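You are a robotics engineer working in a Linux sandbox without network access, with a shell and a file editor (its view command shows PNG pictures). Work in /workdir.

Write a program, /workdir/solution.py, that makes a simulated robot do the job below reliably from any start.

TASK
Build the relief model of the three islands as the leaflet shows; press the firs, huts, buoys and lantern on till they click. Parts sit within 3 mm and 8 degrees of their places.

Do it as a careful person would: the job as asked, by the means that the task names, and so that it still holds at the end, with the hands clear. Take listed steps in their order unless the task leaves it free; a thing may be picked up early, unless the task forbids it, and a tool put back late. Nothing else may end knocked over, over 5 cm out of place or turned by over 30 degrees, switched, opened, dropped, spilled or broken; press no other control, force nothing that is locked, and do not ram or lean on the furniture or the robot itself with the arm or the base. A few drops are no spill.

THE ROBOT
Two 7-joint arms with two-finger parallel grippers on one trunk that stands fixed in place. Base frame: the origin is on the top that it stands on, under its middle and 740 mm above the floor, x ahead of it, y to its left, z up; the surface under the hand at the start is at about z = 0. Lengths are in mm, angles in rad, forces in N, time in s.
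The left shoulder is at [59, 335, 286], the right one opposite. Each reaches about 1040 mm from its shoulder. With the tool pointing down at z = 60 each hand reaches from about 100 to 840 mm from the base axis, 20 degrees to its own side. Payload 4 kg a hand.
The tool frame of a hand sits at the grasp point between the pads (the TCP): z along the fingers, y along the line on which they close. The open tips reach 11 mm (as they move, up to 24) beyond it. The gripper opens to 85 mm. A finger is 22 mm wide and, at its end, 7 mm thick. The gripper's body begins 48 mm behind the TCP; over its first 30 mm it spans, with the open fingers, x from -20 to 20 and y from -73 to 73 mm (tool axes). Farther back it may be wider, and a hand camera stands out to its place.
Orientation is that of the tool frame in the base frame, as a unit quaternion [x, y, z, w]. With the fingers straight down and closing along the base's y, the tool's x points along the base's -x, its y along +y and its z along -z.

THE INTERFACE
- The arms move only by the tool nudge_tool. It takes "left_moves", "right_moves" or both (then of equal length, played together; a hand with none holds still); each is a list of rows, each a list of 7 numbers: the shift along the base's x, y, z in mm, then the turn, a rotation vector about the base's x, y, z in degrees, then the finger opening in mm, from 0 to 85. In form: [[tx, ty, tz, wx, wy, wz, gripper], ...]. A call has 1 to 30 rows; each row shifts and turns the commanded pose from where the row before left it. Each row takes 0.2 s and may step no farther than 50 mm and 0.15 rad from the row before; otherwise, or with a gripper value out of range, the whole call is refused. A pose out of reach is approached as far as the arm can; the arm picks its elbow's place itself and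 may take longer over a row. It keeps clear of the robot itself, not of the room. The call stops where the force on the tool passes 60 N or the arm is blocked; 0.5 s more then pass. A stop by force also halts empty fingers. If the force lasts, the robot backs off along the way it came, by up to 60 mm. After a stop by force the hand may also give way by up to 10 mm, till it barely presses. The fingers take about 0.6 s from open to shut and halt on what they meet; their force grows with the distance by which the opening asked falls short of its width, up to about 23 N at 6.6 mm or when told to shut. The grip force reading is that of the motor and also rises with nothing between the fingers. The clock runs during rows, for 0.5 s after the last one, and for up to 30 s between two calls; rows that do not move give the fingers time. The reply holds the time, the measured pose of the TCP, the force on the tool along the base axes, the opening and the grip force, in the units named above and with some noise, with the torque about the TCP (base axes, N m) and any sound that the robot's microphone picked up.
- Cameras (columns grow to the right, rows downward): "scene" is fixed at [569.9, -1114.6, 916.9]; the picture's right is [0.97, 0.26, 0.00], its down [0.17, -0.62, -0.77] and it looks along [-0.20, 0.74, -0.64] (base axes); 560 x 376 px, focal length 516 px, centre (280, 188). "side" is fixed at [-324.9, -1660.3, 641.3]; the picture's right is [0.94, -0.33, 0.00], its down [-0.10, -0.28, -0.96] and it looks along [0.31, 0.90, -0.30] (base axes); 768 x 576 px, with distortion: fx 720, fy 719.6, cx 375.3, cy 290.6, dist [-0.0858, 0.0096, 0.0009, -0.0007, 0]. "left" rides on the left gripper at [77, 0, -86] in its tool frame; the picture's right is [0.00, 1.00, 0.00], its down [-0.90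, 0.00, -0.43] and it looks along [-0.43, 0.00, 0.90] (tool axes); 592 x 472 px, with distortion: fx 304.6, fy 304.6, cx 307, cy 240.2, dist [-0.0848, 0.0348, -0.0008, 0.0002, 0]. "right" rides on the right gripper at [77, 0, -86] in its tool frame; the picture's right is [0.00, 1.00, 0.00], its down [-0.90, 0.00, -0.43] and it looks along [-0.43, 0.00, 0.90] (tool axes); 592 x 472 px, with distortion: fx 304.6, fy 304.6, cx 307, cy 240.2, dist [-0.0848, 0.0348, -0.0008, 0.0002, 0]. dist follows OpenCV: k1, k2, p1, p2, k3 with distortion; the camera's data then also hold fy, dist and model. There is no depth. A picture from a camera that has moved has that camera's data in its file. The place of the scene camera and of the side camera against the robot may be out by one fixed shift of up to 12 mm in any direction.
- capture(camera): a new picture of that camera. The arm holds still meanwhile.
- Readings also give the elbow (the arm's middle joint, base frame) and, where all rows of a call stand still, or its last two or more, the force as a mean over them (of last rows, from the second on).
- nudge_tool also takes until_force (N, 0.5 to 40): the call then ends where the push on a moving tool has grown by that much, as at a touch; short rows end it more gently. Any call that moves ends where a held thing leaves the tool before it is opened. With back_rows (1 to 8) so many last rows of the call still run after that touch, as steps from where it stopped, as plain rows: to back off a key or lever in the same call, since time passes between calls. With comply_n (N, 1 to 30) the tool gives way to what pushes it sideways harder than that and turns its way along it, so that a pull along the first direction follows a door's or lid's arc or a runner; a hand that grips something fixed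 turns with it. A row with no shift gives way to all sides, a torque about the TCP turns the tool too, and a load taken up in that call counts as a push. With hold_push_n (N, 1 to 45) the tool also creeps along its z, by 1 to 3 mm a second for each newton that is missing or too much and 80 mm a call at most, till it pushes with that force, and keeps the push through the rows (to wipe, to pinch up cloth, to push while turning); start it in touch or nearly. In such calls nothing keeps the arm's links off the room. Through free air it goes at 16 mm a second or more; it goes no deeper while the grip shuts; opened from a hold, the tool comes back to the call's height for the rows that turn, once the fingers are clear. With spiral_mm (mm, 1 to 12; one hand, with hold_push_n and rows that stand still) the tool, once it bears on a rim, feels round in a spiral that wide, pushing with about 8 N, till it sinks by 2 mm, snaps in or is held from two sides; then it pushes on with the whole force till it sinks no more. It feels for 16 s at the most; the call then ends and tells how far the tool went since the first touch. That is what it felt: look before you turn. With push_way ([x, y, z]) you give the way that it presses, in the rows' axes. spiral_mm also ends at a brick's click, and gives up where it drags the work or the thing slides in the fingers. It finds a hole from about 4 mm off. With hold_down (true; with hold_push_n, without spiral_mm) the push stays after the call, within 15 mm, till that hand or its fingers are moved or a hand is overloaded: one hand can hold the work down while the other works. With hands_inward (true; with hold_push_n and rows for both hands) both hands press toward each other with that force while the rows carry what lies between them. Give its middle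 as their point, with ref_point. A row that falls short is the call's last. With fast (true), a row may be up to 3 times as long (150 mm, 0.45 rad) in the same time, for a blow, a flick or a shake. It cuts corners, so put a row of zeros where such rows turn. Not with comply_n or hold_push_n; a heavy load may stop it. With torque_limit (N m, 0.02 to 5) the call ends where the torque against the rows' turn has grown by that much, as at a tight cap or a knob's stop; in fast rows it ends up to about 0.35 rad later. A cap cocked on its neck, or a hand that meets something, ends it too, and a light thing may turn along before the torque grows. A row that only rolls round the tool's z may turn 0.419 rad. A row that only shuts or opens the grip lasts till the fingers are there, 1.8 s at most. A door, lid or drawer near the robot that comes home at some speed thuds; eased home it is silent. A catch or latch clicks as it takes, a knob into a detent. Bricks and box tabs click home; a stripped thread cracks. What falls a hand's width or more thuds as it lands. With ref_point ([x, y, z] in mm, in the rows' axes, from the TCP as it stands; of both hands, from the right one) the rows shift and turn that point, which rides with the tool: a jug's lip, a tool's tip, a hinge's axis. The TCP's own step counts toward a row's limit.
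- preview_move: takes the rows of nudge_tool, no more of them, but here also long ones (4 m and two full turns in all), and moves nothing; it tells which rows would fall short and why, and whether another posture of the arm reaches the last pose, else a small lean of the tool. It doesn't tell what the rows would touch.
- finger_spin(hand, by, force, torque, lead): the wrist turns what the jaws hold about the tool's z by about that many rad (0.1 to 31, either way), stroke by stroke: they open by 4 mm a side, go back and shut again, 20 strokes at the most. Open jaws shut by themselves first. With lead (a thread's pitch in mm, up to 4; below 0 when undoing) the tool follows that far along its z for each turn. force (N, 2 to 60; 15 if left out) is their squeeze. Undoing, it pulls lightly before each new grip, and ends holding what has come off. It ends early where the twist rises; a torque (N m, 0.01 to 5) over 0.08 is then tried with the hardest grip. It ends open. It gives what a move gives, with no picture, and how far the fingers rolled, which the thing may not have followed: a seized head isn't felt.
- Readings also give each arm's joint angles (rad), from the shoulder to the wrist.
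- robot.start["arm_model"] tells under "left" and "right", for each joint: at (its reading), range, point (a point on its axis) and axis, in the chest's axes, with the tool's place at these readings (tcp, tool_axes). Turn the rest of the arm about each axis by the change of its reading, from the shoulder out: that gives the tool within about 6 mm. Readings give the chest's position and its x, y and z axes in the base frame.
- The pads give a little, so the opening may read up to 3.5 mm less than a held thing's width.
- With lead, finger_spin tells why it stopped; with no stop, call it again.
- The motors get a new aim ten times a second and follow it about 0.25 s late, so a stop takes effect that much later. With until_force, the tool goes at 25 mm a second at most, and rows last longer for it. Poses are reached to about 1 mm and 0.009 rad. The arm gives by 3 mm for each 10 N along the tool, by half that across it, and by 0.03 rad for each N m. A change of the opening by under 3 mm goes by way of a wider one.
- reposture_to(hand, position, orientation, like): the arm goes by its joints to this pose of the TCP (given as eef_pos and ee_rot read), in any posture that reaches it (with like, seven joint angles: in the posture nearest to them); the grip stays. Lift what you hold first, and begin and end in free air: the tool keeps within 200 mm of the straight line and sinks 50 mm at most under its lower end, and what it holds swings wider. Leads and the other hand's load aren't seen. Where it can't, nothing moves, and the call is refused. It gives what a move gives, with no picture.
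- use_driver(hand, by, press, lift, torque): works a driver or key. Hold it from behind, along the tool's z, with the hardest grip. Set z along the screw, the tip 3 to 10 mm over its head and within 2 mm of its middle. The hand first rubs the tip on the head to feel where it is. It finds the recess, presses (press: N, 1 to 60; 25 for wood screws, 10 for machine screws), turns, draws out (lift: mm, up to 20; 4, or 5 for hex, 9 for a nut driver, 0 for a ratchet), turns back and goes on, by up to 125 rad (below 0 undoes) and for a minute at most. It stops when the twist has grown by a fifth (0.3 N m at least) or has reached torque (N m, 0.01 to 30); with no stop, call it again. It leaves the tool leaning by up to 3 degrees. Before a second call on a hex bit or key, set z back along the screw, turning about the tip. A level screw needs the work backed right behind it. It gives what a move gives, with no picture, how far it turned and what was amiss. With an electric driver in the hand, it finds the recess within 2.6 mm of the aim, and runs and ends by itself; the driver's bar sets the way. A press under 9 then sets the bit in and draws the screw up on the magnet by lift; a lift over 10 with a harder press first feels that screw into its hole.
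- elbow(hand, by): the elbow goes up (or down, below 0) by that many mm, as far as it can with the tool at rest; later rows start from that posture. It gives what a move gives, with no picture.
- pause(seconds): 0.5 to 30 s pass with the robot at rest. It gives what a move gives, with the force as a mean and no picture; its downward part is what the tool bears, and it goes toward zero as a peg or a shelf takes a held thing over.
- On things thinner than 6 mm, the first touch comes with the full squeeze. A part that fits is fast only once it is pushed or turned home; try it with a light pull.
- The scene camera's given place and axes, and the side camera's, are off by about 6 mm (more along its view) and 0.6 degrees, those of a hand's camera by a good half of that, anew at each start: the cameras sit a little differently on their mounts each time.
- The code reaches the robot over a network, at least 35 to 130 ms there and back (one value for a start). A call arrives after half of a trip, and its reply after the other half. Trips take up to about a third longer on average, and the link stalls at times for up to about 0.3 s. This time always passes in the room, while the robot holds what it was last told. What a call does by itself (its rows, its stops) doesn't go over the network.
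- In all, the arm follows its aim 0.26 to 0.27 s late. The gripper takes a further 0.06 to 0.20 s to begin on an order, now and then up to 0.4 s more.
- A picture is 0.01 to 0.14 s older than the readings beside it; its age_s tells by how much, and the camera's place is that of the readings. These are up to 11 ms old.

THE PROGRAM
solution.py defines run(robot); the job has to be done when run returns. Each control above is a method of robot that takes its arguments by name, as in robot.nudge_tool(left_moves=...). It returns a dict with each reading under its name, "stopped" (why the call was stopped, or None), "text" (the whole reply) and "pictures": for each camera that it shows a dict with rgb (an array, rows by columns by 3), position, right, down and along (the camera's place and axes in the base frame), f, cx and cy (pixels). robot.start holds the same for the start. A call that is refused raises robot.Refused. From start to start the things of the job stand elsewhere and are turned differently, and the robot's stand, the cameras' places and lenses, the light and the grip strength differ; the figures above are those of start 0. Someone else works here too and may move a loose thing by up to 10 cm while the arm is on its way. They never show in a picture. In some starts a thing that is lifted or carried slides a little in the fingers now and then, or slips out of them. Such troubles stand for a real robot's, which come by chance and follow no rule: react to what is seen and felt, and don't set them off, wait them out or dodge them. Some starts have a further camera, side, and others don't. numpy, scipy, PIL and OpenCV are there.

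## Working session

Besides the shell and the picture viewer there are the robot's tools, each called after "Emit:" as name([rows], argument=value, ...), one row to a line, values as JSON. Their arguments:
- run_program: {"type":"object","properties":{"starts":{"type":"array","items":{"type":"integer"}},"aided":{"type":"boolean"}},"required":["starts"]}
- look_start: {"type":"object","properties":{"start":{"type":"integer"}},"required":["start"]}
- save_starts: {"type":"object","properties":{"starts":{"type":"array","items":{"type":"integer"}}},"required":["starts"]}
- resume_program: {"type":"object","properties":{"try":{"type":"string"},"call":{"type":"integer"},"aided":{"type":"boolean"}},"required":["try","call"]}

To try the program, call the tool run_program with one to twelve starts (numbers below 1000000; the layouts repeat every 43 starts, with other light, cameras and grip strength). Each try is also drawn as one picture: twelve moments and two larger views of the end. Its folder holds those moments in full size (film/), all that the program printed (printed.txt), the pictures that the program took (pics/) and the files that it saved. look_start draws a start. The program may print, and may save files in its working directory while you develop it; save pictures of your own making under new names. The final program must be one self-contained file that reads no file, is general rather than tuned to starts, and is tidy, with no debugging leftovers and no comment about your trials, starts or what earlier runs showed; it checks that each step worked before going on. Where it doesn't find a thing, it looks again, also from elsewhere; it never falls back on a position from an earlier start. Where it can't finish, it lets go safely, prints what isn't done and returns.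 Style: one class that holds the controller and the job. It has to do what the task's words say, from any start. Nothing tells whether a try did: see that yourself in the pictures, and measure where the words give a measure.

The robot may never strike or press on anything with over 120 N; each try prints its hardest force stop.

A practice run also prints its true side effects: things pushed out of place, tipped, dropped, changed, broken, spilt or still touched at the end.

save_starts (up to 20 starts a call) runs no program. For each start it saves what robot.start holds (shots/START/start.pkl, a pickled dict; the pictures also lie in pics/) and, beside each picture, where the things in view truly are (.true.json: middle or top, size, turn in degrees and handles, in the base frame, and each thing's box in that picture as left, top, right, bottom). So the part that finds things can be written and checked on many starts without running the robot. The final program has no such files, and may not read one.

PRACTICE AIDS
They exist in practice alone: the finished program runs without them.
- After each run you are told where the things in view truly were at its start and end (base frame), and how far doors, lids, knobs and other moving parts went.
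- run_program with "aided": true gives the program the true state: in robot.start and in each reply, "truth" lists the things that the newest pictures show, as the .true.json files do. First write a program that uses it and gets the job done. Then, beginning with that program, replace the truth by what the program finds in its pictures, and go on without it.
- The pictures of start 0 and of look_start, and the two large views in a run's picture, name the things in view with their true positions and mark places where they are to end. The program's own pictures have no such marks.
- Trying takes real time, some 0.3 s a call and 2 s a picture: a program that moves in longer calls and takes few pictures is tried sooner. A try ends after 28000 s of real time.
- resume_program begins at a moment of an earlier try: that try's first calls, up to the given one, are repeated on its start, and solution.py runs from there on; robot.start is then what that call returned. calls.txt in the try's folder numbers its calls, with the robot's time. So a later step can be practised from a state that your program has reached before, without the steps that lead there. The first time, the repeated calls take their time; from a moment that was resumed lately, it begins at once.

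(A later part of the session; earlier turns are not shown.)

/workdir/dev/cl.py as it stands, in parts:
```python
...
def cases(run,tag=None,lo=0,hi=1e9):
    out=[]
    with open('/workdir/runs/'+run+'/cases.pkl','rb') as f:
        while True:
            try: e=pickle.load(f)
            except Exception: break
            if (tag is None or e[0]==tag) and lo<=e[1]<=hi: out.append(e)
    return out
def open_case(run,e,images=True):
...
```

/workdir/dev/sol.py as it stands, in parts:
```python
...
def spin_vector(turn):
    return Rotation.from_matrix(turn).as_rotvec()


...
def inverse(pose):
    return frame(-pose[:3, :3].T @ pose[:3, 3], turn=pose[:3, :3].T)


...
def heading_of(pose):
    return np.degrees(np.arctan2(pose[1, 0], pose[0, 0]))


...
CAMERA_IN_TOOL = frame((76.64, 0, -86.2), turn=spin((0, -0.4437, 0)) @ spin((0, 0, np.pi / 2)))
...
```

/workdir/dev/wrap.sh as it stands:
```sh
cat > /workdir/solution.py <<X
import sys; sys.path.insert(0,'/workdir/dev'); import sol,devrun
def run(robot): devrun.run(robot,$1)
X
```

View /workdir/view/a.png

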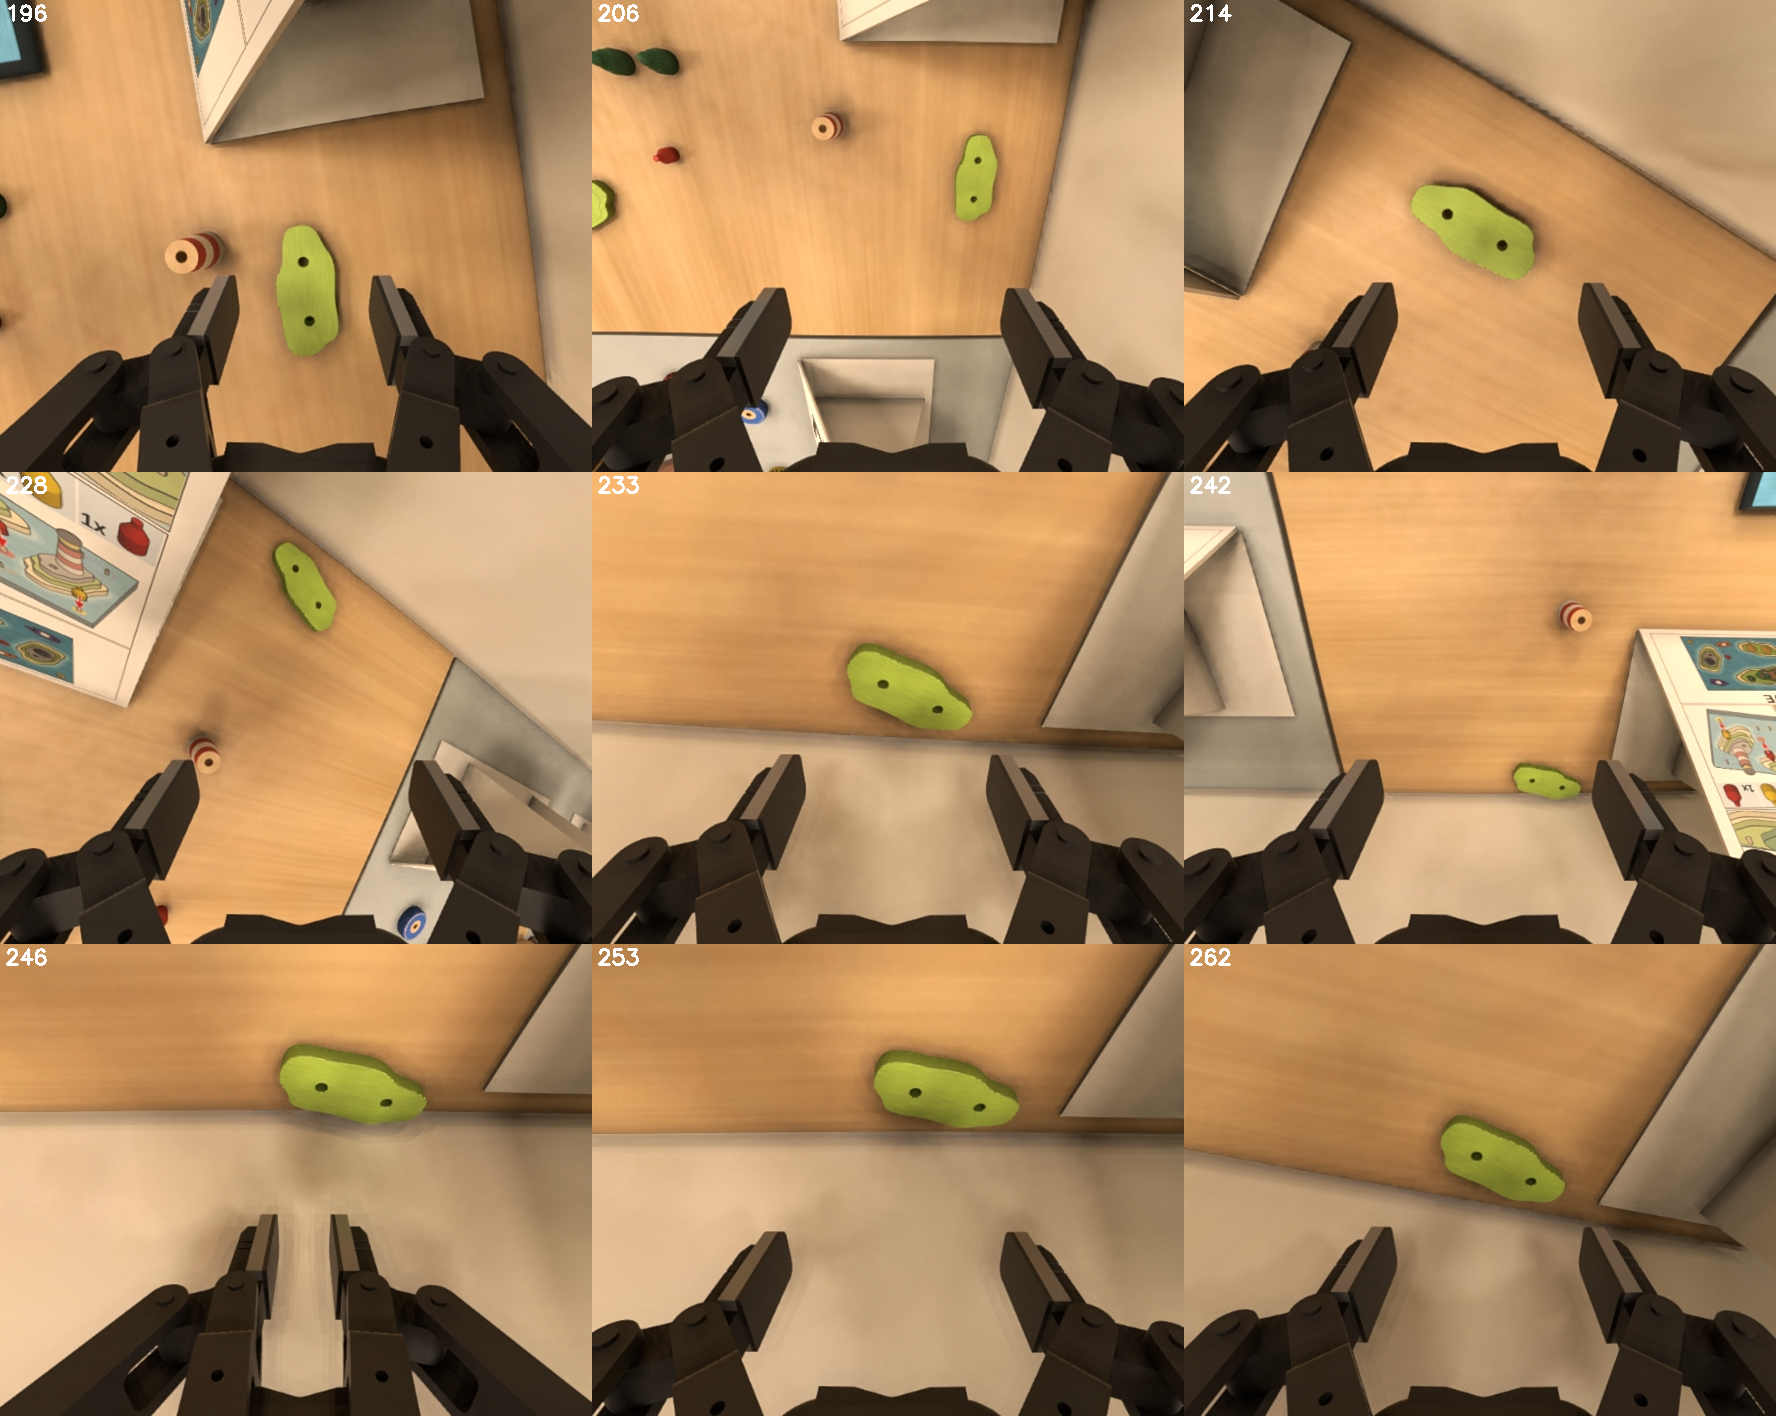

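```bash
cd /workdir; cat src/f_plan.py; sed -n '/^def finger_tip/,$p' src/e_arm.py | head -90
```

```text
# ---------------------------------------------------------------- grasps and room

WIDE_OPEN = 85.0
NEARLY_SHUT = 6.0
TIP_GAP = 2.0
PITCHES = (0, 7, -7, 15, -15, 22, -22, 30, -30, 37, -37, 45, -45)
ROLLS = (0, 10, -10, 22, -22, 35, -35)
CELL = 5.0
TABLE = lattice(np.arange(-150, 850, CELL), np.arange(-1400, 1000, CELL), 0)
STANDS_FROM = 430.0
POST_FOOT = 52.0


def pinch(outline, x, heading):
    """Where pads at x that close across the heading meet an outline, and how far apart."""
    place = frame((x, 0, 0), heading)
    local = apply(inverse(place), ring(subdivided(outline, 1.0), 0))
    across = local[np.abs(local[:, 0]) < PAD_HALF, 1]
    return place @ frame((0, (across.max() + across.min()) / 2, 0)), np.ptp(across)


def bite(outline, place, pad):
    """How far down its sides a part is gripped, by pads with these points in the frame place."""
    x, y, _ = apply(inverse(place), ring(subdivided(outline, 1.0), 0)).T
    fronts = [np.where(np.abs(x - pad[:, :1]) < 0.6, side * y, -1e3).max(1) for side in (1, -1)]
    return LAYER_HEIGHT - max(pad[front > front.max() - 0.5, 2].min() for front in fronts)


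def make_grasps(shape):
    """The ways to hold an upright part, as poses of the tool in its frame, the best first."""
    if shape.turned:
        seats = [(np.eye(4), 2 * shape.high[0], 0.0)]
    else:
        seats, length = [], shape.high[0] - shape.low[0]
        for offset in (0, -6, 6, -12, 12, -18, 18, -26, 26):
            if abs(offset) < 0.28 * length:
                place, width = min((pinch(shape.outline, shape.middle[0] + offset, heading)
                                    for heading in range(-16, 17, 2)), key=lambda seat: seat[1])
                seats += [(place @ frame(yaw=flip), width, abs(offset) / 12) for flip in (0, 180)]
    grasps = []
    for place, width, cost in seats:
        tip = finger_tip(width)
        pad = lattice(np.linspace(-PAD_HALF, PAD_HALF, 23), np.linspace(tip - 22, tip, 23), 0)
        for pitch in PITCHES:
            turn = spin((0, np.radians(pitch), 0)) @ DOWNWARD
            points = pad.reshape(-1, 3)[:, (0, 2, 1)] @ turn.T
            tcp = (TIP_GAP - points[:, 2].min()) * UP
            touching = points[(points + tcp)[:, 2] < LAYER_HEIGHT]
            tcp[0] = -touching[:, 0].mean()
            pose, depth = place @ frame(tcp, turn=turn), bite(shape.outline, place, touching + tcp)
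            if depth > 4 and gap_to(gripper_hull(round(width), 2), pose, shape.skin) > 5:
                total = cost + abs(pitch) / 10 + max(7 - depth, 0) / 3
                grasps.append(Record(pose=pose, width=width, cost=total, outlook=total))
    return sorted(grasps, key=lambda grasp: grasp.cost)


def pad_seats(points, size):
    """Where pads that close along y hold a cloud of points firmly.

    Yields the TCP, the opening and how far the finger tips reach over the faces that they press.
    """
    x, y, z = points.T
    for offset in np.arange(-8, 9) * max(size / 18, 2.5):
        inner, outer = np.abs(x - offset) < PAD_HALF - 2.5, np.abs(x - offset) < PAD_HALF + 1
        if not inner.any():
            continue
        depths = z[outer].min() + np.arange(0, 33, 1.5)
        above = z <= depths[:, None]
        high, widest = (np.where(above & strip, y, -1e3).max(1) for strip in (inner, outer))
        low, lowest = (np.where(above & strip, y, 1e3).min(1) for strip in (inner, outer))
        for tip in range(2, len(depths) - 1):
            width = widest[tip + 1] - lowest[tip + 1]
            reach = 1.5 * (high[:tip] - low[:tip] > width - 1.5).sum()
            if 3 <= reach <= 10.5 and 9 < width < WIDE_OPEN - 9:
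                yield ((offset, (high[tip] + low[tip]) / 2, depths[tip] - finger_tip(width)),
                       width, reach)


def loose_grasps(shape, pose):
    """The ways to hold a part that lies anyhow, in order of how well they can set it upright."""
    middle = apply(pose, shape.middle)
    points = apply(pose, np.unique(shape.edges.points.round(1), axis=0)) - middle
    ahead = pose[:3, 2 if shape.turned or abs(pose[2, 0]) > 0.8 else 0]
    grasps = []
    for heading, roll, pitch in product(range(0, 360, 15), ROLLS, [*range(-45, 61, 15), 70]):
        turn = Rotation.from_euler('ZXY', (np.degrees(np.arctan2(ahead[1], ahead[0])) + heading,
                                           roll, pitch), degrees=True).as_matrix() @ DOWNWARD
        across = np.abs(turn[:, 1] @ pose[:3, :3]).clip(0, 1)
        skew = np.degrees(np.arcsin(across[2]) if shape.turned else np.arccos(across.max()))
        if skew > (14 if shape.turned else 32):
            continue
        for tcp, width, reach in pad_seats(points @ turn, shape.size):
            tool = frame(middle + turn @ tcp, turn=turn)
            if lowest_point([gripper_hull(round(width + spare)) for spare in (0, 9)], tool) > 1.5:
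                lever = np.linalg.norm((tool[:2, 3] + finger_tip(width) * turn[:2, 2] - middle[:2]))
                grasp = Record(pose=inverse(pose) @ tool, width=width)
                grasp.cost = (skew / 8 + abs(roll) / 12 + abs(pitch) / 30 + lever / 25
                              + max(9 - reach, 0) / 2.5)
                grasp.outlook = grasp.cost + min((cost for cost, _ in releases(shape, grasp)),
                                                 default=np.inf)
                grasps.append(grasp)
    surface = dots_on(shape, 1500).points
    return [grasp for grasp in sorted(grasps, key=lambda grasp: grasp.outlook)
            if gap_to(gripper_hull(round(grasp.width), 1), grasp.pose, shape.skin) > 3
            and gap_to(gripper_hull(round(grasp.width + 9)), grasp.pose, surface) > 2]


def touches(shape, pose):
    """The ways to set the tips of the nearly shut fingers on top of a part, given as grasps."""
    points = apply(pose, shape.skin)
    crest, grasps = points[points[:, 2] > points[:, 2].max() - 2], []
    spread = np.outer((0, 1, -1), 0.33 * np.ptp(crest @ pose[:3, 0]) * pose[:3, 0])
    for offset, lean, yaw, roll in product(spread[:3 if shape.kind in OUTLINES else 1],
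                                           (0, 20, 35, 50), range(0, 360, 30), (0, 180)):
        turn = Rotation.from_euler('ZYZ', (yaw, lean, roll), degrees=True).as_matrix() @ DOWNWARD
        tip = turn @ (-PAD_HALF * np.sign(turn[2, 0].round(2)), 0, finger_tip(NEARLY_SHUT))
        tool = frame(crest.mean(0) + offset - tip, turn=turn)
        cost = lean / 10 + np.linalg.norm(offset) / 25
        grasps.append(Record(pose=inverse(pose) @ tool, width=NEARLY_SHUT, cost=cost, outlook=cost))
    return sorted(grasps, key=lambda grasp: grasp.cost)


def releases(shape, grasp):
    """Poses, with costs, in which a held part can be let go on the table, as upright as may be.

    Where the hand is in the way, the part leans or hangs a little and falls into place.
    """
    safe = 70 if shape.kind in OUTLINES else 20 if shape.turned else 35
    hulls = [gripper_hull(round(min(grasp.width + spare, WIDE_OPEN))) for spare in (0, 16)]
    x, y, z = unit(np.cross(UP, grasp.pose[:3, 2]) + (1e-6, 0, 0))
    cross = np.array([(0, -z, y), (z, 0, -x), (-y, x, 0)])
    for lean in range(0, int(min(185 - tilt_of(grasp.pose), 101)), 10):
        angle = np.radians(lean)
        turn = np.eye(3) + np.sin(angle) * cross + (1 - np.cos(angle)) * cross @ cross
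        foot = shape.vertices[np.argmin(shape.vertices @ turn[2])]
        pose = frame(foot * (1, 1, 0) - turn @ foot, turn=turn)
        drop = max(1.5 - lowest_point(hulls, pose @ grasp.pose), 0)
        if drop < 8:
            slope = max(120 - lean - tilt_of(grasp.pose), 0) / 20
            yield lean / 12 + 5 * (lean > safe) + drop / 2 + slope, shifted(pose, drop * UP)


def cheapest(*plans):
    return min(filter(None, plans), key=lambda plan: plan.cost, default=None)


def turned_copies(pose, count=24):
    return [pose @ frame(yaw=yaw) for yaw in np.arange(count) * 360 / count]


def look_poses(base, target, reach, slant):
    """Tool poses, with costs, whose camera sees the target from that far and past the fingers."""
    sight = CAMERA_IN_TOOL[:3, 3] + reach * unit(np.array([-slant, 0, 1]))
    across = np.cross(unit((target - base) * (1, 1, 0)), UP)
    for lean, yaw in product((0, 15, -15, 30, -30, 45), range(0, 360, 30)):
        turn = spin(across * np.radians(lean)) @ frame(yaw=yaw)[:3, :3] @ DOWNWARD
        yield abs(lean) / 10, frame(target - turn @ sight, turn=turn)


def bare_table(view, known):
    """The cells of the table that the view shows bare.

    Those that only the known pixels hide count too, where they are seen steeply from above.
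    """
    def shows(mask):
        return sample(mask.view(np.uint8), project(view, TABLE), cv2.INTER_NEAREST) > 0

    clean = ndimage.binary_opening(colour_mask(view, 'table') | known, np.ones((3, 3)))
    labels, _ = ndimage.label(clean)
    wide = (np.bincount(labels.ravel()) > 2500)[labels] & clean
    reach = np.linalg.norm(TABLE - view.pose[:3, 3], axis=-1)
    steepness = np.where(shows(known), 1.45, 2.6)
    return shows(wide) & (reach < np.minimum(steepness * view.pose[2, 3], SIGHT))


def at_cell(values, point):
    """The value for a point in a map of the table; 0 beyond the map."""
    cell = (point - TABLE[0, 0])[None, None, :2] / CELL
    return sample(values, cell, cv2.INTER_NEAREST)[0, 0]


def overlap(part, other):
    """Whether two sightings claim the same piece of the table."""
    if np.linalg.norm((part.middle - other.middle)[:2]) > 150:
        return False
    hulls = [cv2.convexHull(apply(each.pose, each.shape.vertices)[:, :2].astype(np.float32))
             for each in (part, other)]
    return cv2.intersectConvexConvex(*hulls)[0] > 0.25 * min(map(cv2.contourArea, hulls))


def unknown_things(free):
    """Points that cover whatever may stand where the table has not been seen bare.

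    Small things are low. Large ones at the back are leaflet stands, which rise toward the wall.
    """
    taken = ndimage.binary_opening(~free, np.ones((2, 2)))
    rim = TABLE[taken & ~ndimage.binary_erosion(taken, iterations=6, border_value=1)]
    points = [rim + z * UP for z in (10, 20, 30)]
    large = ~ndimage.binary_opening(free, np.ones((4, 4))) & (TABLE[..., 0] > STANDS_FROM)
    large = ndimage.binary_opening(large, np.ones((15, 15)))
    rows = np.flatnonzero(large.any(1))
    fronts = np.full(len(free), np.inf)
    fronts[rows] = TABLE[rows, large[rows].argmax(1), 0]
    for depth in range(0, 141, 10):
        spread = 2 * int((10 + 0.3 * depth) / CELL) + 1
        edge = ndimage.minimum_filter1d(fronts, spread) + depth
        for back in range(0, 160 - depth, 10):
            shows = ndimage.maximum_filter1d(edge, 5) > edge + back if back else np.isfinite(edge)
            points.append(ring(np.c_[edge + back, TABLE[:, 0, 1]][shows], 20 + 1.9 * depth))
    return np.vstack(points)


def by_post(part):
    """Whether a part lies so near the camera's post that its crossbar hangs over the fingers."""
    return part is not None and part.middle[0] < 123 and abs(part.middle[1]) < 76


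def backed_off(tool, by, aslant):
    return shifted(tool, -by * tool[:3, 2] if aslant else by * UP)


# The camera's post between the arms: its foot, its clamp, its crossbar and the leaning pole.
CROSSBAR = rectangle(240, 54, -46)
TRUNK = np.vstack([skin(circle(POST_FOOT), 0, 46), skin(rectangle(76, 66), 46, 90),
                   skin(CROSSBAR, 88, 110),
                   *(ring(circle(22, -0.25 * (z - 110)), z) for z in range(110, 800, 20))])
UNDER_CROSSBAR = skin(CROSSBAR, 0, 88)
ARM_FOOT = skin(circle(56), 0, 330, spacing=6)
def finger_tip(width):
    """How far the finger tips reach beyond the TCP at this opening."""
    return np.sqrt(57.15 ** 2 - (width / 2 - 5.4) ** 2) - 32.6


def slab(low, high, profile):
    return np.array([(x, y, z) for x in (low, high) for y, z in profile], float)


def gripper_solids(width):
    """The corners of convex solids that make up the half of the hand with y above 0."""
    half, tip = width / 2, finger_tip(width)
    swing = 0.588 - np.arcsin((half - 5.4) / 57.15)
    knuckle_y, knuckle_z = 30.6 + 31.8 * np.cos(swing), -83.1 + 31.8 * np.sin(swing)
    return [
        slab(-PAD_HALF, PAD_HALF, [(half, tip), (half + 7, tip), (half + 15, tip - 30),
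                                   (half + 22, tip - 42), (half, tip - 42)]),
        slab(-19, 19, [(half + 2, tip - 39), (half + 12, tip - 39), (half + 30, tip - 46),
                       (knuckle_y + 7, knuckle_z + 2), (knuckle_y + 4, knuckle_z - 9), (8, -80)]),
        slab(-20, 20, [(0, -50), (30, -50), (45, -90), (0, -90)]),
        slab(-55, 40, [(0, -78), (25, -78), (42, -95), (42, -300), (0, -300)]),
        slab(40, 99, [(0, -77), (17, -77), (17, -125), (0, -125)]),
        slab(20, 77, [(0, -128), (48, -128), (48, -165), (0, -165)]),
    ]


def make_hull(solids):
    """The corners and the bounding planes of convex solids and their mirror images in y."""
    planes = [np.unique(ConvexHull(corners).equations.round(4), axis=0) for corners in solids]
    count, corners = max(map(len, planes)), np.vstack(solids)
    return Record(planes=np.array([np.resize(rows, (count, 4)) for rows in planes], np.float32),
                  corners=np.vstack([corners, corners * (1, -1, 1)]))


@lru_cache(maxsize=None)
def gripper_hull(width, skip=0):
    """The hull of the hand at a whole number of mm of opening, without its first solids."""
    return make_hull(gripper_solids(width)[skip:])


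def make_load(shape, pose, width):
    """A part that sits at this pose in the tool's frame."""
    corners = apply(pose, shape.vertices)
    return Record(kind=shape.kind, shape=shape, pose=pose, width=width,
                  hull=make_hull([np.vstack([corners, corners * (1, -1, 1)])]))


def gap_to(hull, pose, points, most=40.0):
    """The least distance from the points to the hull at the pose, if it is under most."""
    local = apply(inverse(pose), points)
    local = local[((local > hull.corners.min(0) - most)
                   & (local < hull.corners.max(0) + most)).all(1)]
    local = np.c_[local, np.ones(len(local))].T.astype(np.float32)
    local[1] = np.abs(local[1])
    return float((hull.planes @ local).max(1).min(initial=most))


def lowest_point(hulls, pose):
    return min((hull.corners @ pose[2, :3]).min() for hull in hulls) + pose[2, 3]


def make_arm(model, chest):
    axes = unit(np.array(model['axis'], float))
    cross = np.array([np.cross(np.eye(3), axis) for axis in axes])
    turn = Rotation.from_matrix(np.array(model['tool_axes']).T).as_matrix()
    points, tcp = np.array(model['point']) + chest, np.array(model['tcp']) + chest
    margins = [(0.1, -0.1)] * 3 + [(0.2, -0.03)] + [(0.1, -0.1)] * 3
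    return Record(zero=np.array(model['at']), limits=np.array(model['range']) + margins, axes=axes,
                  cross=cross, points=points, tool=frame(tcp, turn=turn),
                  base=points[0] * (1, 1, 0), shoulder=np.array([*points[0, :2], points[1, 2]]),
                  lengths=np.linalg.norm(np.diff([*points[1::2], tcp], axis=0), axis=1))


def forward(arm, joints):
    """For rows of joint angles: the tool's pose, and a point and the axis of each joint."""
    turns = np.atleast_2d(joints) - arm.zero
    pose = np.tile(np.eye(4), (len(turns), 1, 1))
    points, axes = [], []
    for point, axis, cross, angle in zip(arm.points, arm.axes, arm.cross, turns.T):
        points.append(pose[:, :3, :3] @ point + pose[:, :3, 3])
        axes.append(pose[:, :3, :3] @ axis)
        link = np.tile(np.eye(4), (len(turns), 1, 1))
        link[:, :3, :3] += (np.sin(angle)[:, None, None] * cross
                            + (1 - np.cos(angle))[:, None, None] * (cross @ cross))
        link[:, :3, 3] = point - link[:, :3, :3] @ point
        pose = pose @ link
    return pose @ arm.tool, np.stack(points, 1), np.stack(axes, 1)


def tool_at(arm, posture):
```

```bash
cd /workdir; bash dev/wrap.sh "inject={}"; cat dev/calls.py | head -30
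```

```text
import sys,pickle,numpy as np
def light(path):
    out=[]
    with open('/workdir/runs/'+path+'/log.pkl','rb') as f:
        while True:
            try: out.append(pickle.load(f))
            except Exception: break
    return out
def show(L,a,b,full=False):
    for n in range(a,min(b+1,len(L))):
        m,kw,rep=L[n]
        hand=kw.get('hand') or kw.get('camera') or ('left' if 'left_moves' in kw else 'right')
        if isinstance(rep,str): print(n,m,'REFUSED',rep[:200]); continue
        if m=='capture': print(n,'capture',hand); continue
        s=''
        if m=='nudge_tool':
            r=np.array(kw[hand+'_moves']); s='%dr sum %s g%.0f %s'%(len(r),np.round(r[:,:6].sum(0),0).astype(int).tolist(),r[-1,6],{k:v for k,v in kw.items() if 'moves' not in k and k!='push_way'} or '')
        heard=[l for l in rep['text'].splitlines() if 'heard' in l]
        print(n,rep['clock'],hand[0],m[:5],s,'->',rep[hand+'_eef_pos'],'F',rep[hand+'_ft_force'],'w',rep[hand+'_width'],(rep['stopped'] or '')[:(400 if full else 70)],*heard)
if __name__=='__main__':
    show(light(sys.argv[1]),int(sys.argv[2]),int(sys.argv[3]),len(sys.argv)>4)
```

Emit:
run_program(starts=[5011,5002,5007])

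```text
start 5011: the program ran to its end; ended at 997 s after 475 calls; force stops 0; side effects: none; picture: runs/032_start5011/film.png
truly, at the start (base frame, mm): blue sea board middle [332.0, -420.0, 52.0], turned -90.0 degrees; long sand layer middle [136.0, -676.0, 6.0], turned -176.0 degrees; long meadow layer middle [489.0, -407.0, 6.0], turned -90.0 degrees; long forest layer middle [305.0, -193.0, 6.0], turned -15.0 degrees; long hilltop layer middle [415.0, -149.0, 6.0], turned 159.0 degrees; round sand layer middle [176.0, -263.0, 6.0], turned -69.0 degrees; round meadow layer middle [230.0, -782.0, 6.0], turned -150.0 degrees; round rock layer middle [178.0, -465.0, 6.0], turned -105.0 degrees; oval sand layer middle [484.0, -260.0, 6.0], turned -91.0 degrees; oval meadow layer middle [582.0, -740.0, 6.0], turned 86.0 degrees; lighthouse tower middle [519.0, -702.0, 22.0], turned -111.0 degrees; orange model boat middle [546.0, -160.0, 10.0], turned 90.0 degrees; purple model boat middle [275.0, -48.0, 10.0], turned -25.0 degrees; model fir middle [368.0, -644.0, 19.0], turned 94.0 degrees; model fir middle [159.0, -23.0, 19.0], turned 4.0 degrees; model fir middle [326.0, -644.0, 19.0], turned 49.0 degrees
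truly, at the end (base frame, mm): blue sea board middle [333.0, -420.0, 52.0], turned -90.0 degrees; long sand layer middle [379.0, -381.0, 24.0], turned -80.0 degrees; long meadow layer middle [379.0, -383.0, 35.0], turned -80.0 degrees; long forest layer middle [376.0, -366.0, 46.0], turned -79.0 degrees; long hilltop layer middle [377.0, -364.0, 57.0], turned -80.0 degrees; round sand layer middle [322.0, -508.0, 24.0], turned -27.0 degrees; round meadow layer middle [322.0, -508.0, 35.0], turned -27.0 degrees; round rock layer middle [323.0, -509.0, 46.0], turned -28.0 degrees; oval sand layer middle [282.0, -352.0, 24.0], turned -97.0 degrees; oval meadow layer middle [282.0, -352.0, 35.0], turned -98.0 degrees; lighthouse tower middle [331.0, -512.0, 73.0], turned -105.0 degrees; orange model boat middle [267.0, -449.0, 28.0], turned -77.0 degrees; purple model boat middle [403.0, -517.0, 28.0], turned 82.0 degrees; model fir middle [380.0, -382.0, 82.0], turned 156.0 degrees; model fir middle [373.0, -347.0, 82.0], turned 36.0 degrees; model fir middle [388.0, -428.0, 59.0], turned 147.0 degrees
2 setbacks; The model is built. real 617 cpu 50

start 5002: the program ran to its end; ended at 1160 s after 515 calls; force stops 0; side effects: none; picture: runs/032_start5002/film.png
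truly, at the start (base frame, mm): blue sea board middle [326.0, -106.0, 52.0], turned -91.0 degrees; long sand layer middle [175.0, -321.0, 6.0], turned 89.0 degrees; long meadow layer middle [477.0, -183.0, 6.0], turned 89.0 degrees; long forest layer middle [417.0, 152.0, 6.0], turned -96.0 degrees; long hilltop layer middle [115.0, 116.0, 6.0], turned -148.0 degrees; round sand layer middle [242.0, 114.0, 6.0], turned -92.0 degrees; round meadow layer middle [289.0, -317.0, 6.0], turned -90.0 degrees; round rock layer middle [384.0, -363.0, 6.0], turned 167.0 degrees; oval sand layer middle [477.0, 26.0, 6.0], turned -90.0 degrees; oval meadow layer middle [525.0, -467.0, 6.0], turned 168.0 degrees; lighthouse tower middle [304.0, -419.0, 22.0], turned 34.0 degrees; orange model boat middle [343.0, 80.0, 10.0], turned 14.0 degrees; purple model boat middle [323.0, 199.0, 10.0], turned -145.0 degrees; model fir middle [132.0, -154.0, 19.0], turned -122.0 degrees; model fir middle [366.0, 138.0, 19.0], turned -168.0 degrees; model fir middle [504.0, -396.0, 19.0], turned -26.0 degrees
truly, at the end (base frame, mm): blue sea board middle [304.0, -104.0, 52.0], turned -86.0 degrees; long sand layer middle [348.0, -63.0, 24.0], turned -76.0 degrees; long meadow layer middle [348.0, -64.0, 35.0], turned -77.0 degrees; long forest layer middle [344.0, -47.0, 46.0], turned -76.0 degrees; long hilltop layer middle [344.0, -46.0, 57.0], turned -76.0 degrees; round sand layer middle [297.0, -192.0, 24.0], turned -25.0 degrees; round meadow layer middle [299.0, -193.0, 35.0], turned -24.0 degrees; round rock layer middle [299.0, -193.0, 46.0], turned -24.0 degrees; oval sand layer middle [249.0, -39.0, 24.0], turned -95.0 degrees; oval meadow layer middle [250.0, -40.0,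 35.0], turned -94.0 degrees; lighthouse tower middle [307.0, -197.0, 73.0], turned 103.0 degrees; orange model boat middle [240.0, -136.0, 28.0], turned -75.0 degrees; purple model boat middle [380.0, -197.0, 28.0], turned 85.0 degrees; model fir middle [359.0, -108.0, 59.0], turned -47.0 degrees; model fir middle [348.0, -64.0, 82.0], turned -43.0 degrees; model fir middle [340.0, -29.0, 82.0], turned 174.0 degrees
3 setbacks; The model is built. real 704 cpu 61

start 5007: the program ran to its end; ended at 1512 s after 843 calls; force stops 0; side effects: none; picture: runs/032_start5007/film.png
truly, at the start (base frame, mm): blue sea board middle [258.0, -513.0, 52.0], turned -165.0 degrees; long sand layer middle [139.0, -845.0, 6.0], turned -173.0 degrees; long meadow layer middle [466.0, -570.0, 6.0], turned -98.0 degrees; long forest layer middle [322.0, -260.0, 6.0], turned -64.0 degrees; long hilltop layer middle [191.0, -277.0, 6.0], turned -165.0 degrees; round sand layer middle [66.0, -157.0, 6.0], turned -43.0 degrees; round meadow layer middle [228.0, -985.0, 6.0], turned 151.0 degrees; round rock layer middle [465.0, -755.0, 6.0], turned -54.0 degrees; oval sand layer middle [472.0, -370.0, 6.0], turned -101.0 degrees; oval meadow layer middle [478.0, -893.0, 6.0], turned 137.0 degrees; lighthouse tower middle [114.0, -747.0, 22.0], turned -42.0 degrees; orange model boat middle [629.0, -234.0, 10.0], turned 5.0 degrees; purple model boat middle [458.0, -125.0, 10.0], turned -71.0 degrees; model fir middle [207.0, -696.0, 19.0], turned 108.0 degrees; model fir middle [214.0, -348.0, 19.0], turned 177.0 degrees; model fir middle [377.0, -815.0, 19.0], turned -115.0 degrees
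truly, at the end (base frame, mm): blue sea board middle [255.0, -510.0, 52.0], turned -165.0 degrees; long sand layer middle [304.0, -546.0, 24.0], turned -155.0 degrees; long meadow layer middle [303.0, -546.0, 35.0], turned -155.0 degrees; long forest layer middle [318.0, -539.0, 46.0], turned -155.0 degrees; long hilltop layer middle [319.0, -538.0, 57.0], turned -154.0 degrees; round sand layer middle [166.0, -522.0, 24.0], turned -103.0 degrees; round meadow layer middle [167.0, -522.0, 35.0], turned -103.0 degrees; round rock layer middle [166.0, -523.0, 46.0], turned -103.0 degrees; oval sand layer middle [307.0, -444.0, 24.0], turned -173.0 degrees; oval meadow layer middle [307.0, -445.0, 35.0], turned -173.0 degrees; lighthouse tower middle [164.0, -532.0, 73.0], turned 174.0 degrees; orange model boat middle [209.0, -455.0, 28.0], turned -153.0 degrees; purple model boat middle [179.0, -603.0, 28.0], turned 7.0 degrees; model fir middle [261.0, -566.0, 59.0], turned 130.0 degrees; model fir middle [303.0, -546.0, 82.0], turned 130.0 degrees; model fir middle [335.0, -531.0, 82.0], turned -107.0 degrees
5 setbacks; The model is built. real 1309 cpu 69
```

```bash
cd /workdir/runs; grep -B4 -A4 Setback 032_start5011/trace.txt | cut -c1-130; echo; sed -n 1,32p 032_start5002/trace.txt | cut -c1-130; grep Setback 032_start5002/trace.txt; echo; grep -v "^    board\|^    feel\|^    confirm\|^    pick" 032_start5007/trace.txt | awk '/STEP|Setback/{print} /low/{printf "%s ", $2} /grip/{printf "[G] "}' | cut -c1-330
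```

```text
    confirm 0.72 1.00 [ 1.8  1.2 -0. ] 0.80
    plan right relay 11.29 [-21.3   0.6  24.5] 37.00 37.00 [ 175.6 -262.6    5.5] 0.95
    pick [ 0.4 -0.2  0.3] -0.74
    put down 2.17 [478.6 -34.3   0. ] 0.00 36.94
Setback: the round sand left the fingers. 206.1 89
    examine [ 159.9 -237.    18. ] 0.84 1.00 [ 168.2 -252.7    5.2] 0.47
    confirm 0.77 1.00 [-0.4 -0.  -0. ] 1.00
    plan right relay 14.48 [-21.3   0.6  24.5] 37.00 37.00 [ 167.8 -252.8    5.5] 1.00
    pick [ 0.6  0.3 -0.4] -0.64
    put down 2.21 [ 4.786e+02 -3.430e+01  1.000e-01] 0.00 37.08
Setback: the round sand left the fingers. 261.0 108
    confirm 0.77 1.00 [-0.1 -0.  -0. ] 0.83
    plan right seat 6.85 [12.4 -0.7 24.6] 37.00 37.00 [ 207.1 -158.     5.5] 0.95
    pick [ 0.4 -0.  -1. ] -1.10
    grip 0.80 [-1.3 -0.2  0.9] 0.86 [-1.2 -0.2  0.9] 0.71 0.00

    STEP long sand 58.60 23
    confirm 0.86 0.85 [ 1.2 -0.9 -0. ] 0.74
    plan right seat 10.53 [35.6  0.  24.2] 45.00 45.00 [ 174.9 -320.9    5.5] 0.95
    pick [-0.2  0.5  0.5] -53.67
Setback: the fingers did not close on the long sand. 72.2 31
    examine [  84.2 -267.7   18. ] 0.20 1.00 [  92.3 -269.9   25.4] 164.69
    examine [41.6 67.6 18. ] 0.23 0.90 [19.7 43.1 58.6] 56.84
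    board 0.90 0.50 [-0.2  0.1] -0.01
    examine [ 111.7 -234.    18. ] 0.47 1.00 [ 100.2 -259.8    9.9] 13.78
    confirm 0.33 0.88 [ 0.7 -0.5 -0. ] 1.00
    plan right relay 8.84 [37.8 -0.4 25.6] 45.86 46.28 [ 101.  -260.3    9.9] 1.00
    pick [-0.9 -0.7  4.9] -55.24
Setback: the fingers did not close on the long sand. 226.3 72
    confirm 0.80 0.90 [-0.1 -0.8 -0. ] 0.70
    plan right seat 10.39 [34.1  0.2 24.9] 37.00 37.00 [ 126.1 -267.5    5.5] 0.95
    pick [-0.1 -0.1  0.5] -0.77
    grip 0.09 [-0.2  0.2  0.1] 0.15 [4.2 0.2 4.2] 5.41 0.00
Setback: the long sand sits badly in the fingers. 259.9 87
    put down 4.45 [ 284.7 -536.5    0. ] 0.00 37.02
    confirm 0.97 1.00 [-0.6  0.1 -0. ] 0.50
    plan right seat 1.12 [17.   1.4 22.3] 0.00 0.00 [ 269.4 -544.9    5.5] 0.95
    pick [0.7 0.2 0.4] -0.79
    grip 0.77 [-0.1  0.2 -0. ] 0.77 [-0.2  0.2 -0. ] 0.37 0.00
    board 0.83 0.37 [-22.9   1.1] 4.31
    grip 0.75 [-0.2  0.1  0. ] 0.76 [-0.2  0.1  0.2] 0.55 0.00
    board 0.85 0.32 [ 0.5 -0.2] -0.06
    feel [ 0.  -0.  -0.3] [-0.4 -0.7  2.1] (np.False_, np.False_, True) [-0.2  0.7 -2.5]
    low 0.09 [-0.6  0.4] [ 0.2 -0.9  0. ] 
    board 0.88 0.55 [-0.1 -0.1] -0.02
    seen 0.92 1.00 [-0.4  0.4 -0.5]
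    STEP oval sand 316.70 113
    confirm 0.90 1.00 [ 0.2 -0.1 -0. ] 0.74
Setback: the fingers did not close on the long sand. 72.2 31
Setback: the fingers did not close on the long sand. 226.3 72
Setback: the long sand sits badly in the fingers. 259.9 87

    STEP long sand 58.70 26
[G] 50.71 0.11     STEP oval sand 96.20 46
[G] 28.38 -0.12     STEP round sand 136.60 66
Setback: the left camera could not be calibrated. 136.6 66
[G] 83.42 -0.28     STEP long meadow 227.00 102
[G] 40.64 0.24     STEP oval meadow 263.20 123
Setback: the fingers did not close on the oval meadow. 276.9 131
[G] 17.68 8.88 0.08     STEP round meadow 326.60 159
Setback: the round meadow left the fingers. 342.9 167
[G] 75.17 75.17 [G] 72.62 0.52     STEP round rock 406.10 203
[G] 64.08 63.78 [G] 64.10 64.10 [G] 48.80 39.30 -0.40     STEP long forest 483.90 248
[G] 30.39 30.39 [G] 30.30 30.20 [G] 29.79 19.89 -1.11     STEP long hilltop 556.40 293
[G] 20.37 20.37 [G] 20.41 20.41 [G] 20.64 20.44 [G] 20.67 20.57 Setback: the long hilltop did not go on its pegs. 631.0 344
[G] 20.23 20.23 [G] 20.44 20.14 [G] -0.06     STEP tower 707.60 389
[G] 51.41 11.81 0.41     STEP lantern 762.20 414
[G] 7.30 0.60     STEP fir 806.10 437
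[G] 6.36 0.06     STEP fir 839.80 458
[G] 7.17 7.17 7.17 7.17 7.07 7.07 7.07 6.97 7.27 7.27 6.87 5.97 [G] [G] 6.02 6.12 5.62 5.52 4.72 4.32 4.52 3.82 3.72 2.02 Setback: the fir is not on its pegs. 975.2 547
[G] [G] 8.99 6.79 0.29     STEP fir 1081.50 594
[G] 6.95 0.35     STEP hut 1115.90 614
[G] 7.90 4.20 -0.20     STEP hut 1159.90 638
[G] 9.30 9.20 [G] 9.19 9.19 [G] 0.47     STEP yellow buoy 1223.70 677
yellow [G] 8.74 8.74 [G] 8.99 8.99 [G] 5.90 0.10     STEP red buoy 1293.10 721
[G] 7.81 2.01 0.11     STEP purple boat 1337.50 747
[G] 10.95 10.95 [G] 10.95 10.45 [G] 0.25     STEP orange boat 1407.80 789
[G] 11.11 11.31 [G] 10.01 9.21 0.21 
```

```bash
cd /workdir/dev; python3 calls.py 032_start5007 1 26 | cut -c1-70 | tr '\n' ';'; echo; grep "STEP\|low\|board\|grip" ../runs/032_start5007/trace.txt | sed -n 1,75p | cut -c1-70 | tr -s ' ' | tr '\n' '|' | sed 's/STEP/\nSTEP/g'; python3 - <<'P'
from cl import *
import glob
print()
for run in ['032_start5007','032_start5011','032_start5002']+[p.split('/')[-1] for p in sorted(glob.glob('../runs/030*'))]:
    b,d=open_case(run,cases(run,'stock')[0],False)
    for a in b.arms:
        if a.calibrated:
            m=inverse(CAMERA_IN_TOOL)@a.mount; print(run,a.hand,m[:3,3],np.degrees(spin_vector(m[:3,:3])),b.board[:2,3],round(heading_of(b.board),2),np.median(a.biases,0))
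P
```

```text
1 4.4 l repos  -> [454.0, 11.7, 349.4] F [0.5, 0.0, 0.7] w 84.9 ;2 8.0 l repos  -> [450.7, 515.3, 350.7] F [-0.5, -0.3, -0.5] w 84.9 ;3 11.4 l repos  -> [61.6, 681.6, 339.0] F [0.7, -0.5, -0.7] w 84.9 ;4 12.2 l repos  -> [62.0, 681.8, 338.9] F [0.5, -0.4, -0.1] w 84.9 ;5 15.1 r repos  -> [270.0, -518.2, 276.6] F [0.3, -0.3, -0.5] w 85.3 ;6 capture right;7 20.5 r repos  -> [253.8, -492.5, 198.2] F [-0.8, -0.4, -0.4] w 85.3 ;8 capture right;9 26.3 r repos  -> [246.0, -518.0, 237.0] F [0.0, -1.4, 0.4] w 85.3 ;10 capture right;11 31.9 r repos  -> [264.2, -537.4, 178.2] F [-0.2, 0.0, -0.3] w 85.3 ;12 capture right;13 36.6 r repos  -> [139.8, -833.2, 295.3] F [0.7, -0.2, 1.0] w 85.3 ;14 capture right;15 39.8 r repos  -> [460.3, -833.3, 296.4] F [-0.2, 0.5, 0.6] w 85.3 ;16 capture right;17 43.6 r repos  -> [460.3, -512.6, 296.5] F [0.5, -0.3, 0.6] w 85.3 ;18 capture right;19 46.8 r repos  -> [459.7, -192.2, 296.0] F [0.1, 0.0, -0.1] w 85.3 ;20 capture right;21 50.0 r repos  -> [140.1, -192.7, 296.5] F [0.3, 1.5, 0.3] w 85.3 ;22 capture right;23 53.3 r repos  -> [223.8, -289.3, 296.4] F [0.2, 0.1, -0.2] w 85.3 ;24 56.1 r repos  -> [210.9, -424.0, 296.0] F [-0.5, 0.3, 0.0] w 85.3 ;25 58.7 r repos  -> [99.9, -513.3, 296.2] F [-0.1, -0.2, 0.6] w 85.3 ;26 capture right;
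 
STEP long sand 58.70 26| grip 0.76 [-1.9 1.2 -0. ] 0.78 [-2. 1.3 0.1] 0.53 0.00| board 0.85 0.35 [-1.1 0.1] 0.03| low 50.71 [-1.2 -0.7] [-0.2 -0.2 0.2] | low 0.11 [-1.4 -1.5] [-0.5 0. 0.7] | board 0.87 0.61 [0.2 0. ] 0.03| 
STEP oval sand 96.20 46| grip 0.85 [-3.5 1.1 0. ] 0.86 [-3.5 1.2 0.2] 0.14 0.00| board 0.74 0.22 [-0.2 1. ] -0.03| low 28.38 [1.3 1.1] [2.2 1.4 0.3] | low -0.12 [1.3 1.2] [-0.2 1.2 0.5] | board 0.84 0.35 [-1.1 -0.4] 0.23| 
STEP round sand 136.60 66| grip 0.79 [-2.5 1.3 -0.6] 0.86 [-2.7 1.4 0.1] 0.23 0.00| board 0.70 0.23 [ 1.6 -2.4] 0.14| low 83.42 [ 0.5 -1.3] [-0.8 -1.6 1. ] | low -0.28 [-0.4 -1.9] [0.4 0.1 0.2] | board 0.77 0.41 [-0.7 0.5] -0.27| 
STEP long meadow 227.00 102| grip 0.72 [-0.9 1.4 -0. ] 0.79 [-1. 1.5 -0.2] 0.97 0.00| board 0.85 0.25 [-0.1 1. ] -0.05| low 40.64 [-0.9 -0. ] [-2.2 -0.5 0.2] | low 0.24 [-1.5 -0.7] [-1.1 -0.3 0.9] | board 0.87 0.36 [-0.2 0.3] -0.03| 
STEP oval meadow 263.20 123| grip 0.82 [-2.7 1.3 -0.3] 0.86 [-2.8 1.3 -0.1] 0.77 0.00| board 0.90 0.23 [-1.7 -0. ] 0.03| low 17.68 [-1.2 0.1] [-1.3 -0.5 0.3] | low 8.88 [-1.5 -0.1] [-0.4 -0.2 -0.1] | low 0.08 [-1.9 -0.3] [-0.2 -0.7 1. ] | board 0.91 0.27 [0.1 0.3] 0.05| 
STEP round meadow 326.60 159| grip 0.79 [0.5 1. 0.2] 0.84 [0.1 1.1 0.9] 0.67 -0.70| board 0.71 0.26 [ 1.5 -1.4] 0.07| low 75.17 [0.6 1. ] [-0.7 0. 0.7] | low 75.17 [0. 0.7] [ 0.7 -1.2 0.6] | grip 0.84 [-0.1 0. 0. ] 0.87 [-0.3 0.1 0.5] 0.25 0.00| board 0.77 0.31 [ 0.4 -0.2] -0.04| low 72.62 [-0.1 0.2] [-0.5 0. 0.1] | low 0.52 [ 0.3 -0.5] [-0.8 -0.1 -0.8] | board 0.76 0.43 [-1.2 1.2] -0.52| 
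STEP round rock 406.10 203| grip 0.89 [-2.9 1. 0.4] 0.90 [-2.9 1. 0.4] 0.67 0.00| board 0.95 0.30 [-0.4 0.4] -0.11| low 64.08 [0.3 0.2] [-0.7 -1.2 0.3] | low 63.78 [0.7 0.7] [1.3 1.1 0.4] | grip 0.67 [-0.2 0.1 0. ] 0.89 [-0.1 -0.1 0.3] 2.39 0.00| board 0.94 0.30 [-0. 0.1] 0.02| low 64.10 [ 0.5 -0.8] [0.1 0.7 1. ] | low 64.10 [1. 0.4] [-0.6 0.2 0.1] | grip 0.87 [-0. 0. -0.] 0.88 [-0. -0. 0.1] 0.48 0.00| board 0.94 0.32 [-0.1 -0.1] -0.00| low 48.80 [0.3 1.9] [0. 0.6 0.8] | low 39.30 [0.1 2.2] [ 1.4 1.9 -1.2] | low -0.40 [0.3 2.7] [ 0.8 -1. 0.7] | board 0.91 0.33 [-0.1 -0.4] 0.12| 
STEP long forest 483.90 248| grip 0.61 [-2. 1.3 0. ] 0.76 [-2.5 1.3 1.1] 0.33 0.00| board 0.86 0.20 [0.7 2.9] -0.16| low 30.39 [-0. 0.3] [-0.5 -0.1 0. ] | low 30.39 [0.1 0.2] [ 0.3 0. -0.3] | grip 0.73 [ 0. 0. -0.] 0.73 [-0. 0.1 0. ] 0.25 0.00| board 0.83 0.26 [-0.1 0. ] 0.04| low 30.30 [-0.3 -0.6] [ 0. -0.3 -0.3] | low 30.20 [-0.3 0.2] [ 0.1 -0.1 -0.2] | grip 0.72 [-0. 0. 0.] 0.73 [-0. 0. 0.] 0.43 0.00| board 0.83 0.26 [0.2 0. ] 0.02| low 29.79 [ 0.8 -0.2] [1.8 2.4 1.5] | low 19.89 [1.5 1.1] [1. 1.2 0.6] | low -1.11 [1.4 1. ] [ 0.3 -0.9 0.4] | board 0.87 0.32 [-0.7 -0.1] -0.09| 
STEP long hilltop 556.40 293| grip 0.87 [-2.7 1.1 1.5] 0.89 [-3. 1.1 1.8] 0.48 0.00| board 0.75 0.21 [ 0.4 -2.6] 0.26| low 20.37 [1. 0.2] [-0.1 1.4 0.3] |
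032_start5007 right [ 1.68  7.74 -3.05] [ 0.11 -0.64  0.75] [ 258.53 -512.93] -165.61 [-0.95  0.08 -0.12]
032_start5011 right [1.04 2.12 0.14] [ 0.16  0.07 -0.18] [ 331.86 -419.73] -89.78 [0.9  0.17 1.21]
032_start5002 right [ 0.37  2.29 -1.35] [-0.26  0.16  0.  ] [ 326.18 -105.12] -90.43 [0.38 0.44 1.05]
030_start227 right [ 0.04 -3.17 -0.61] [-0.15  0.32  0.35] [ 332.85 -725.63] -91.92 [ 0.67 -0.24  1.08]
030_start278 right [-1.68 -2.52  0.62] [ 0.23 -0.15  0.21] [ 343.16 -211.79] -90.0 [-0.74 -0.27  1.14]
030_start279 right [0.46 3.42 6.43] [ 0.24 -0.   -0.12] [ 327.91 -317.57] -88.39 [ 0.53 -0.11  0.75]
030_start280 left [ 1.29 -3.09  1.49] [-0.2   0.42 -0.56] [341.99  96.86] -90.55 [-0.1  -0.41  0.6 ]
030_start281 right [ 1.84 -1.28  3.97] [-0.21  0.28 -0.64] [ 331.47 -419.91] -89.31 [0.71 0.16 1.16]
030_start282 right [-2.24  5.93 -5.7 ] [ 0.15 -0.51  0.91] [ 271.37 -170.22] -86.93 [0.34 0.28 0.45]
030_start283 right [-0.3   3.84 -5.31] [0.05 0.13 0.17] [337.74 -26.35] -88.08 [ 0.75 -0.15  0.98]
030_start284 right [-1.17  0.09  1.56] [-0.03 -0.05  0.15] [ 308.02 -322.7 ] -89.58 [ 0.04 -0.65  0.87]
030_start285 right [2.18 0.37 3.97] [-0.03  0.12 -0.49] [337.26 -22.54] -88.15 [ 0.86 -0.23  1.24]
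```

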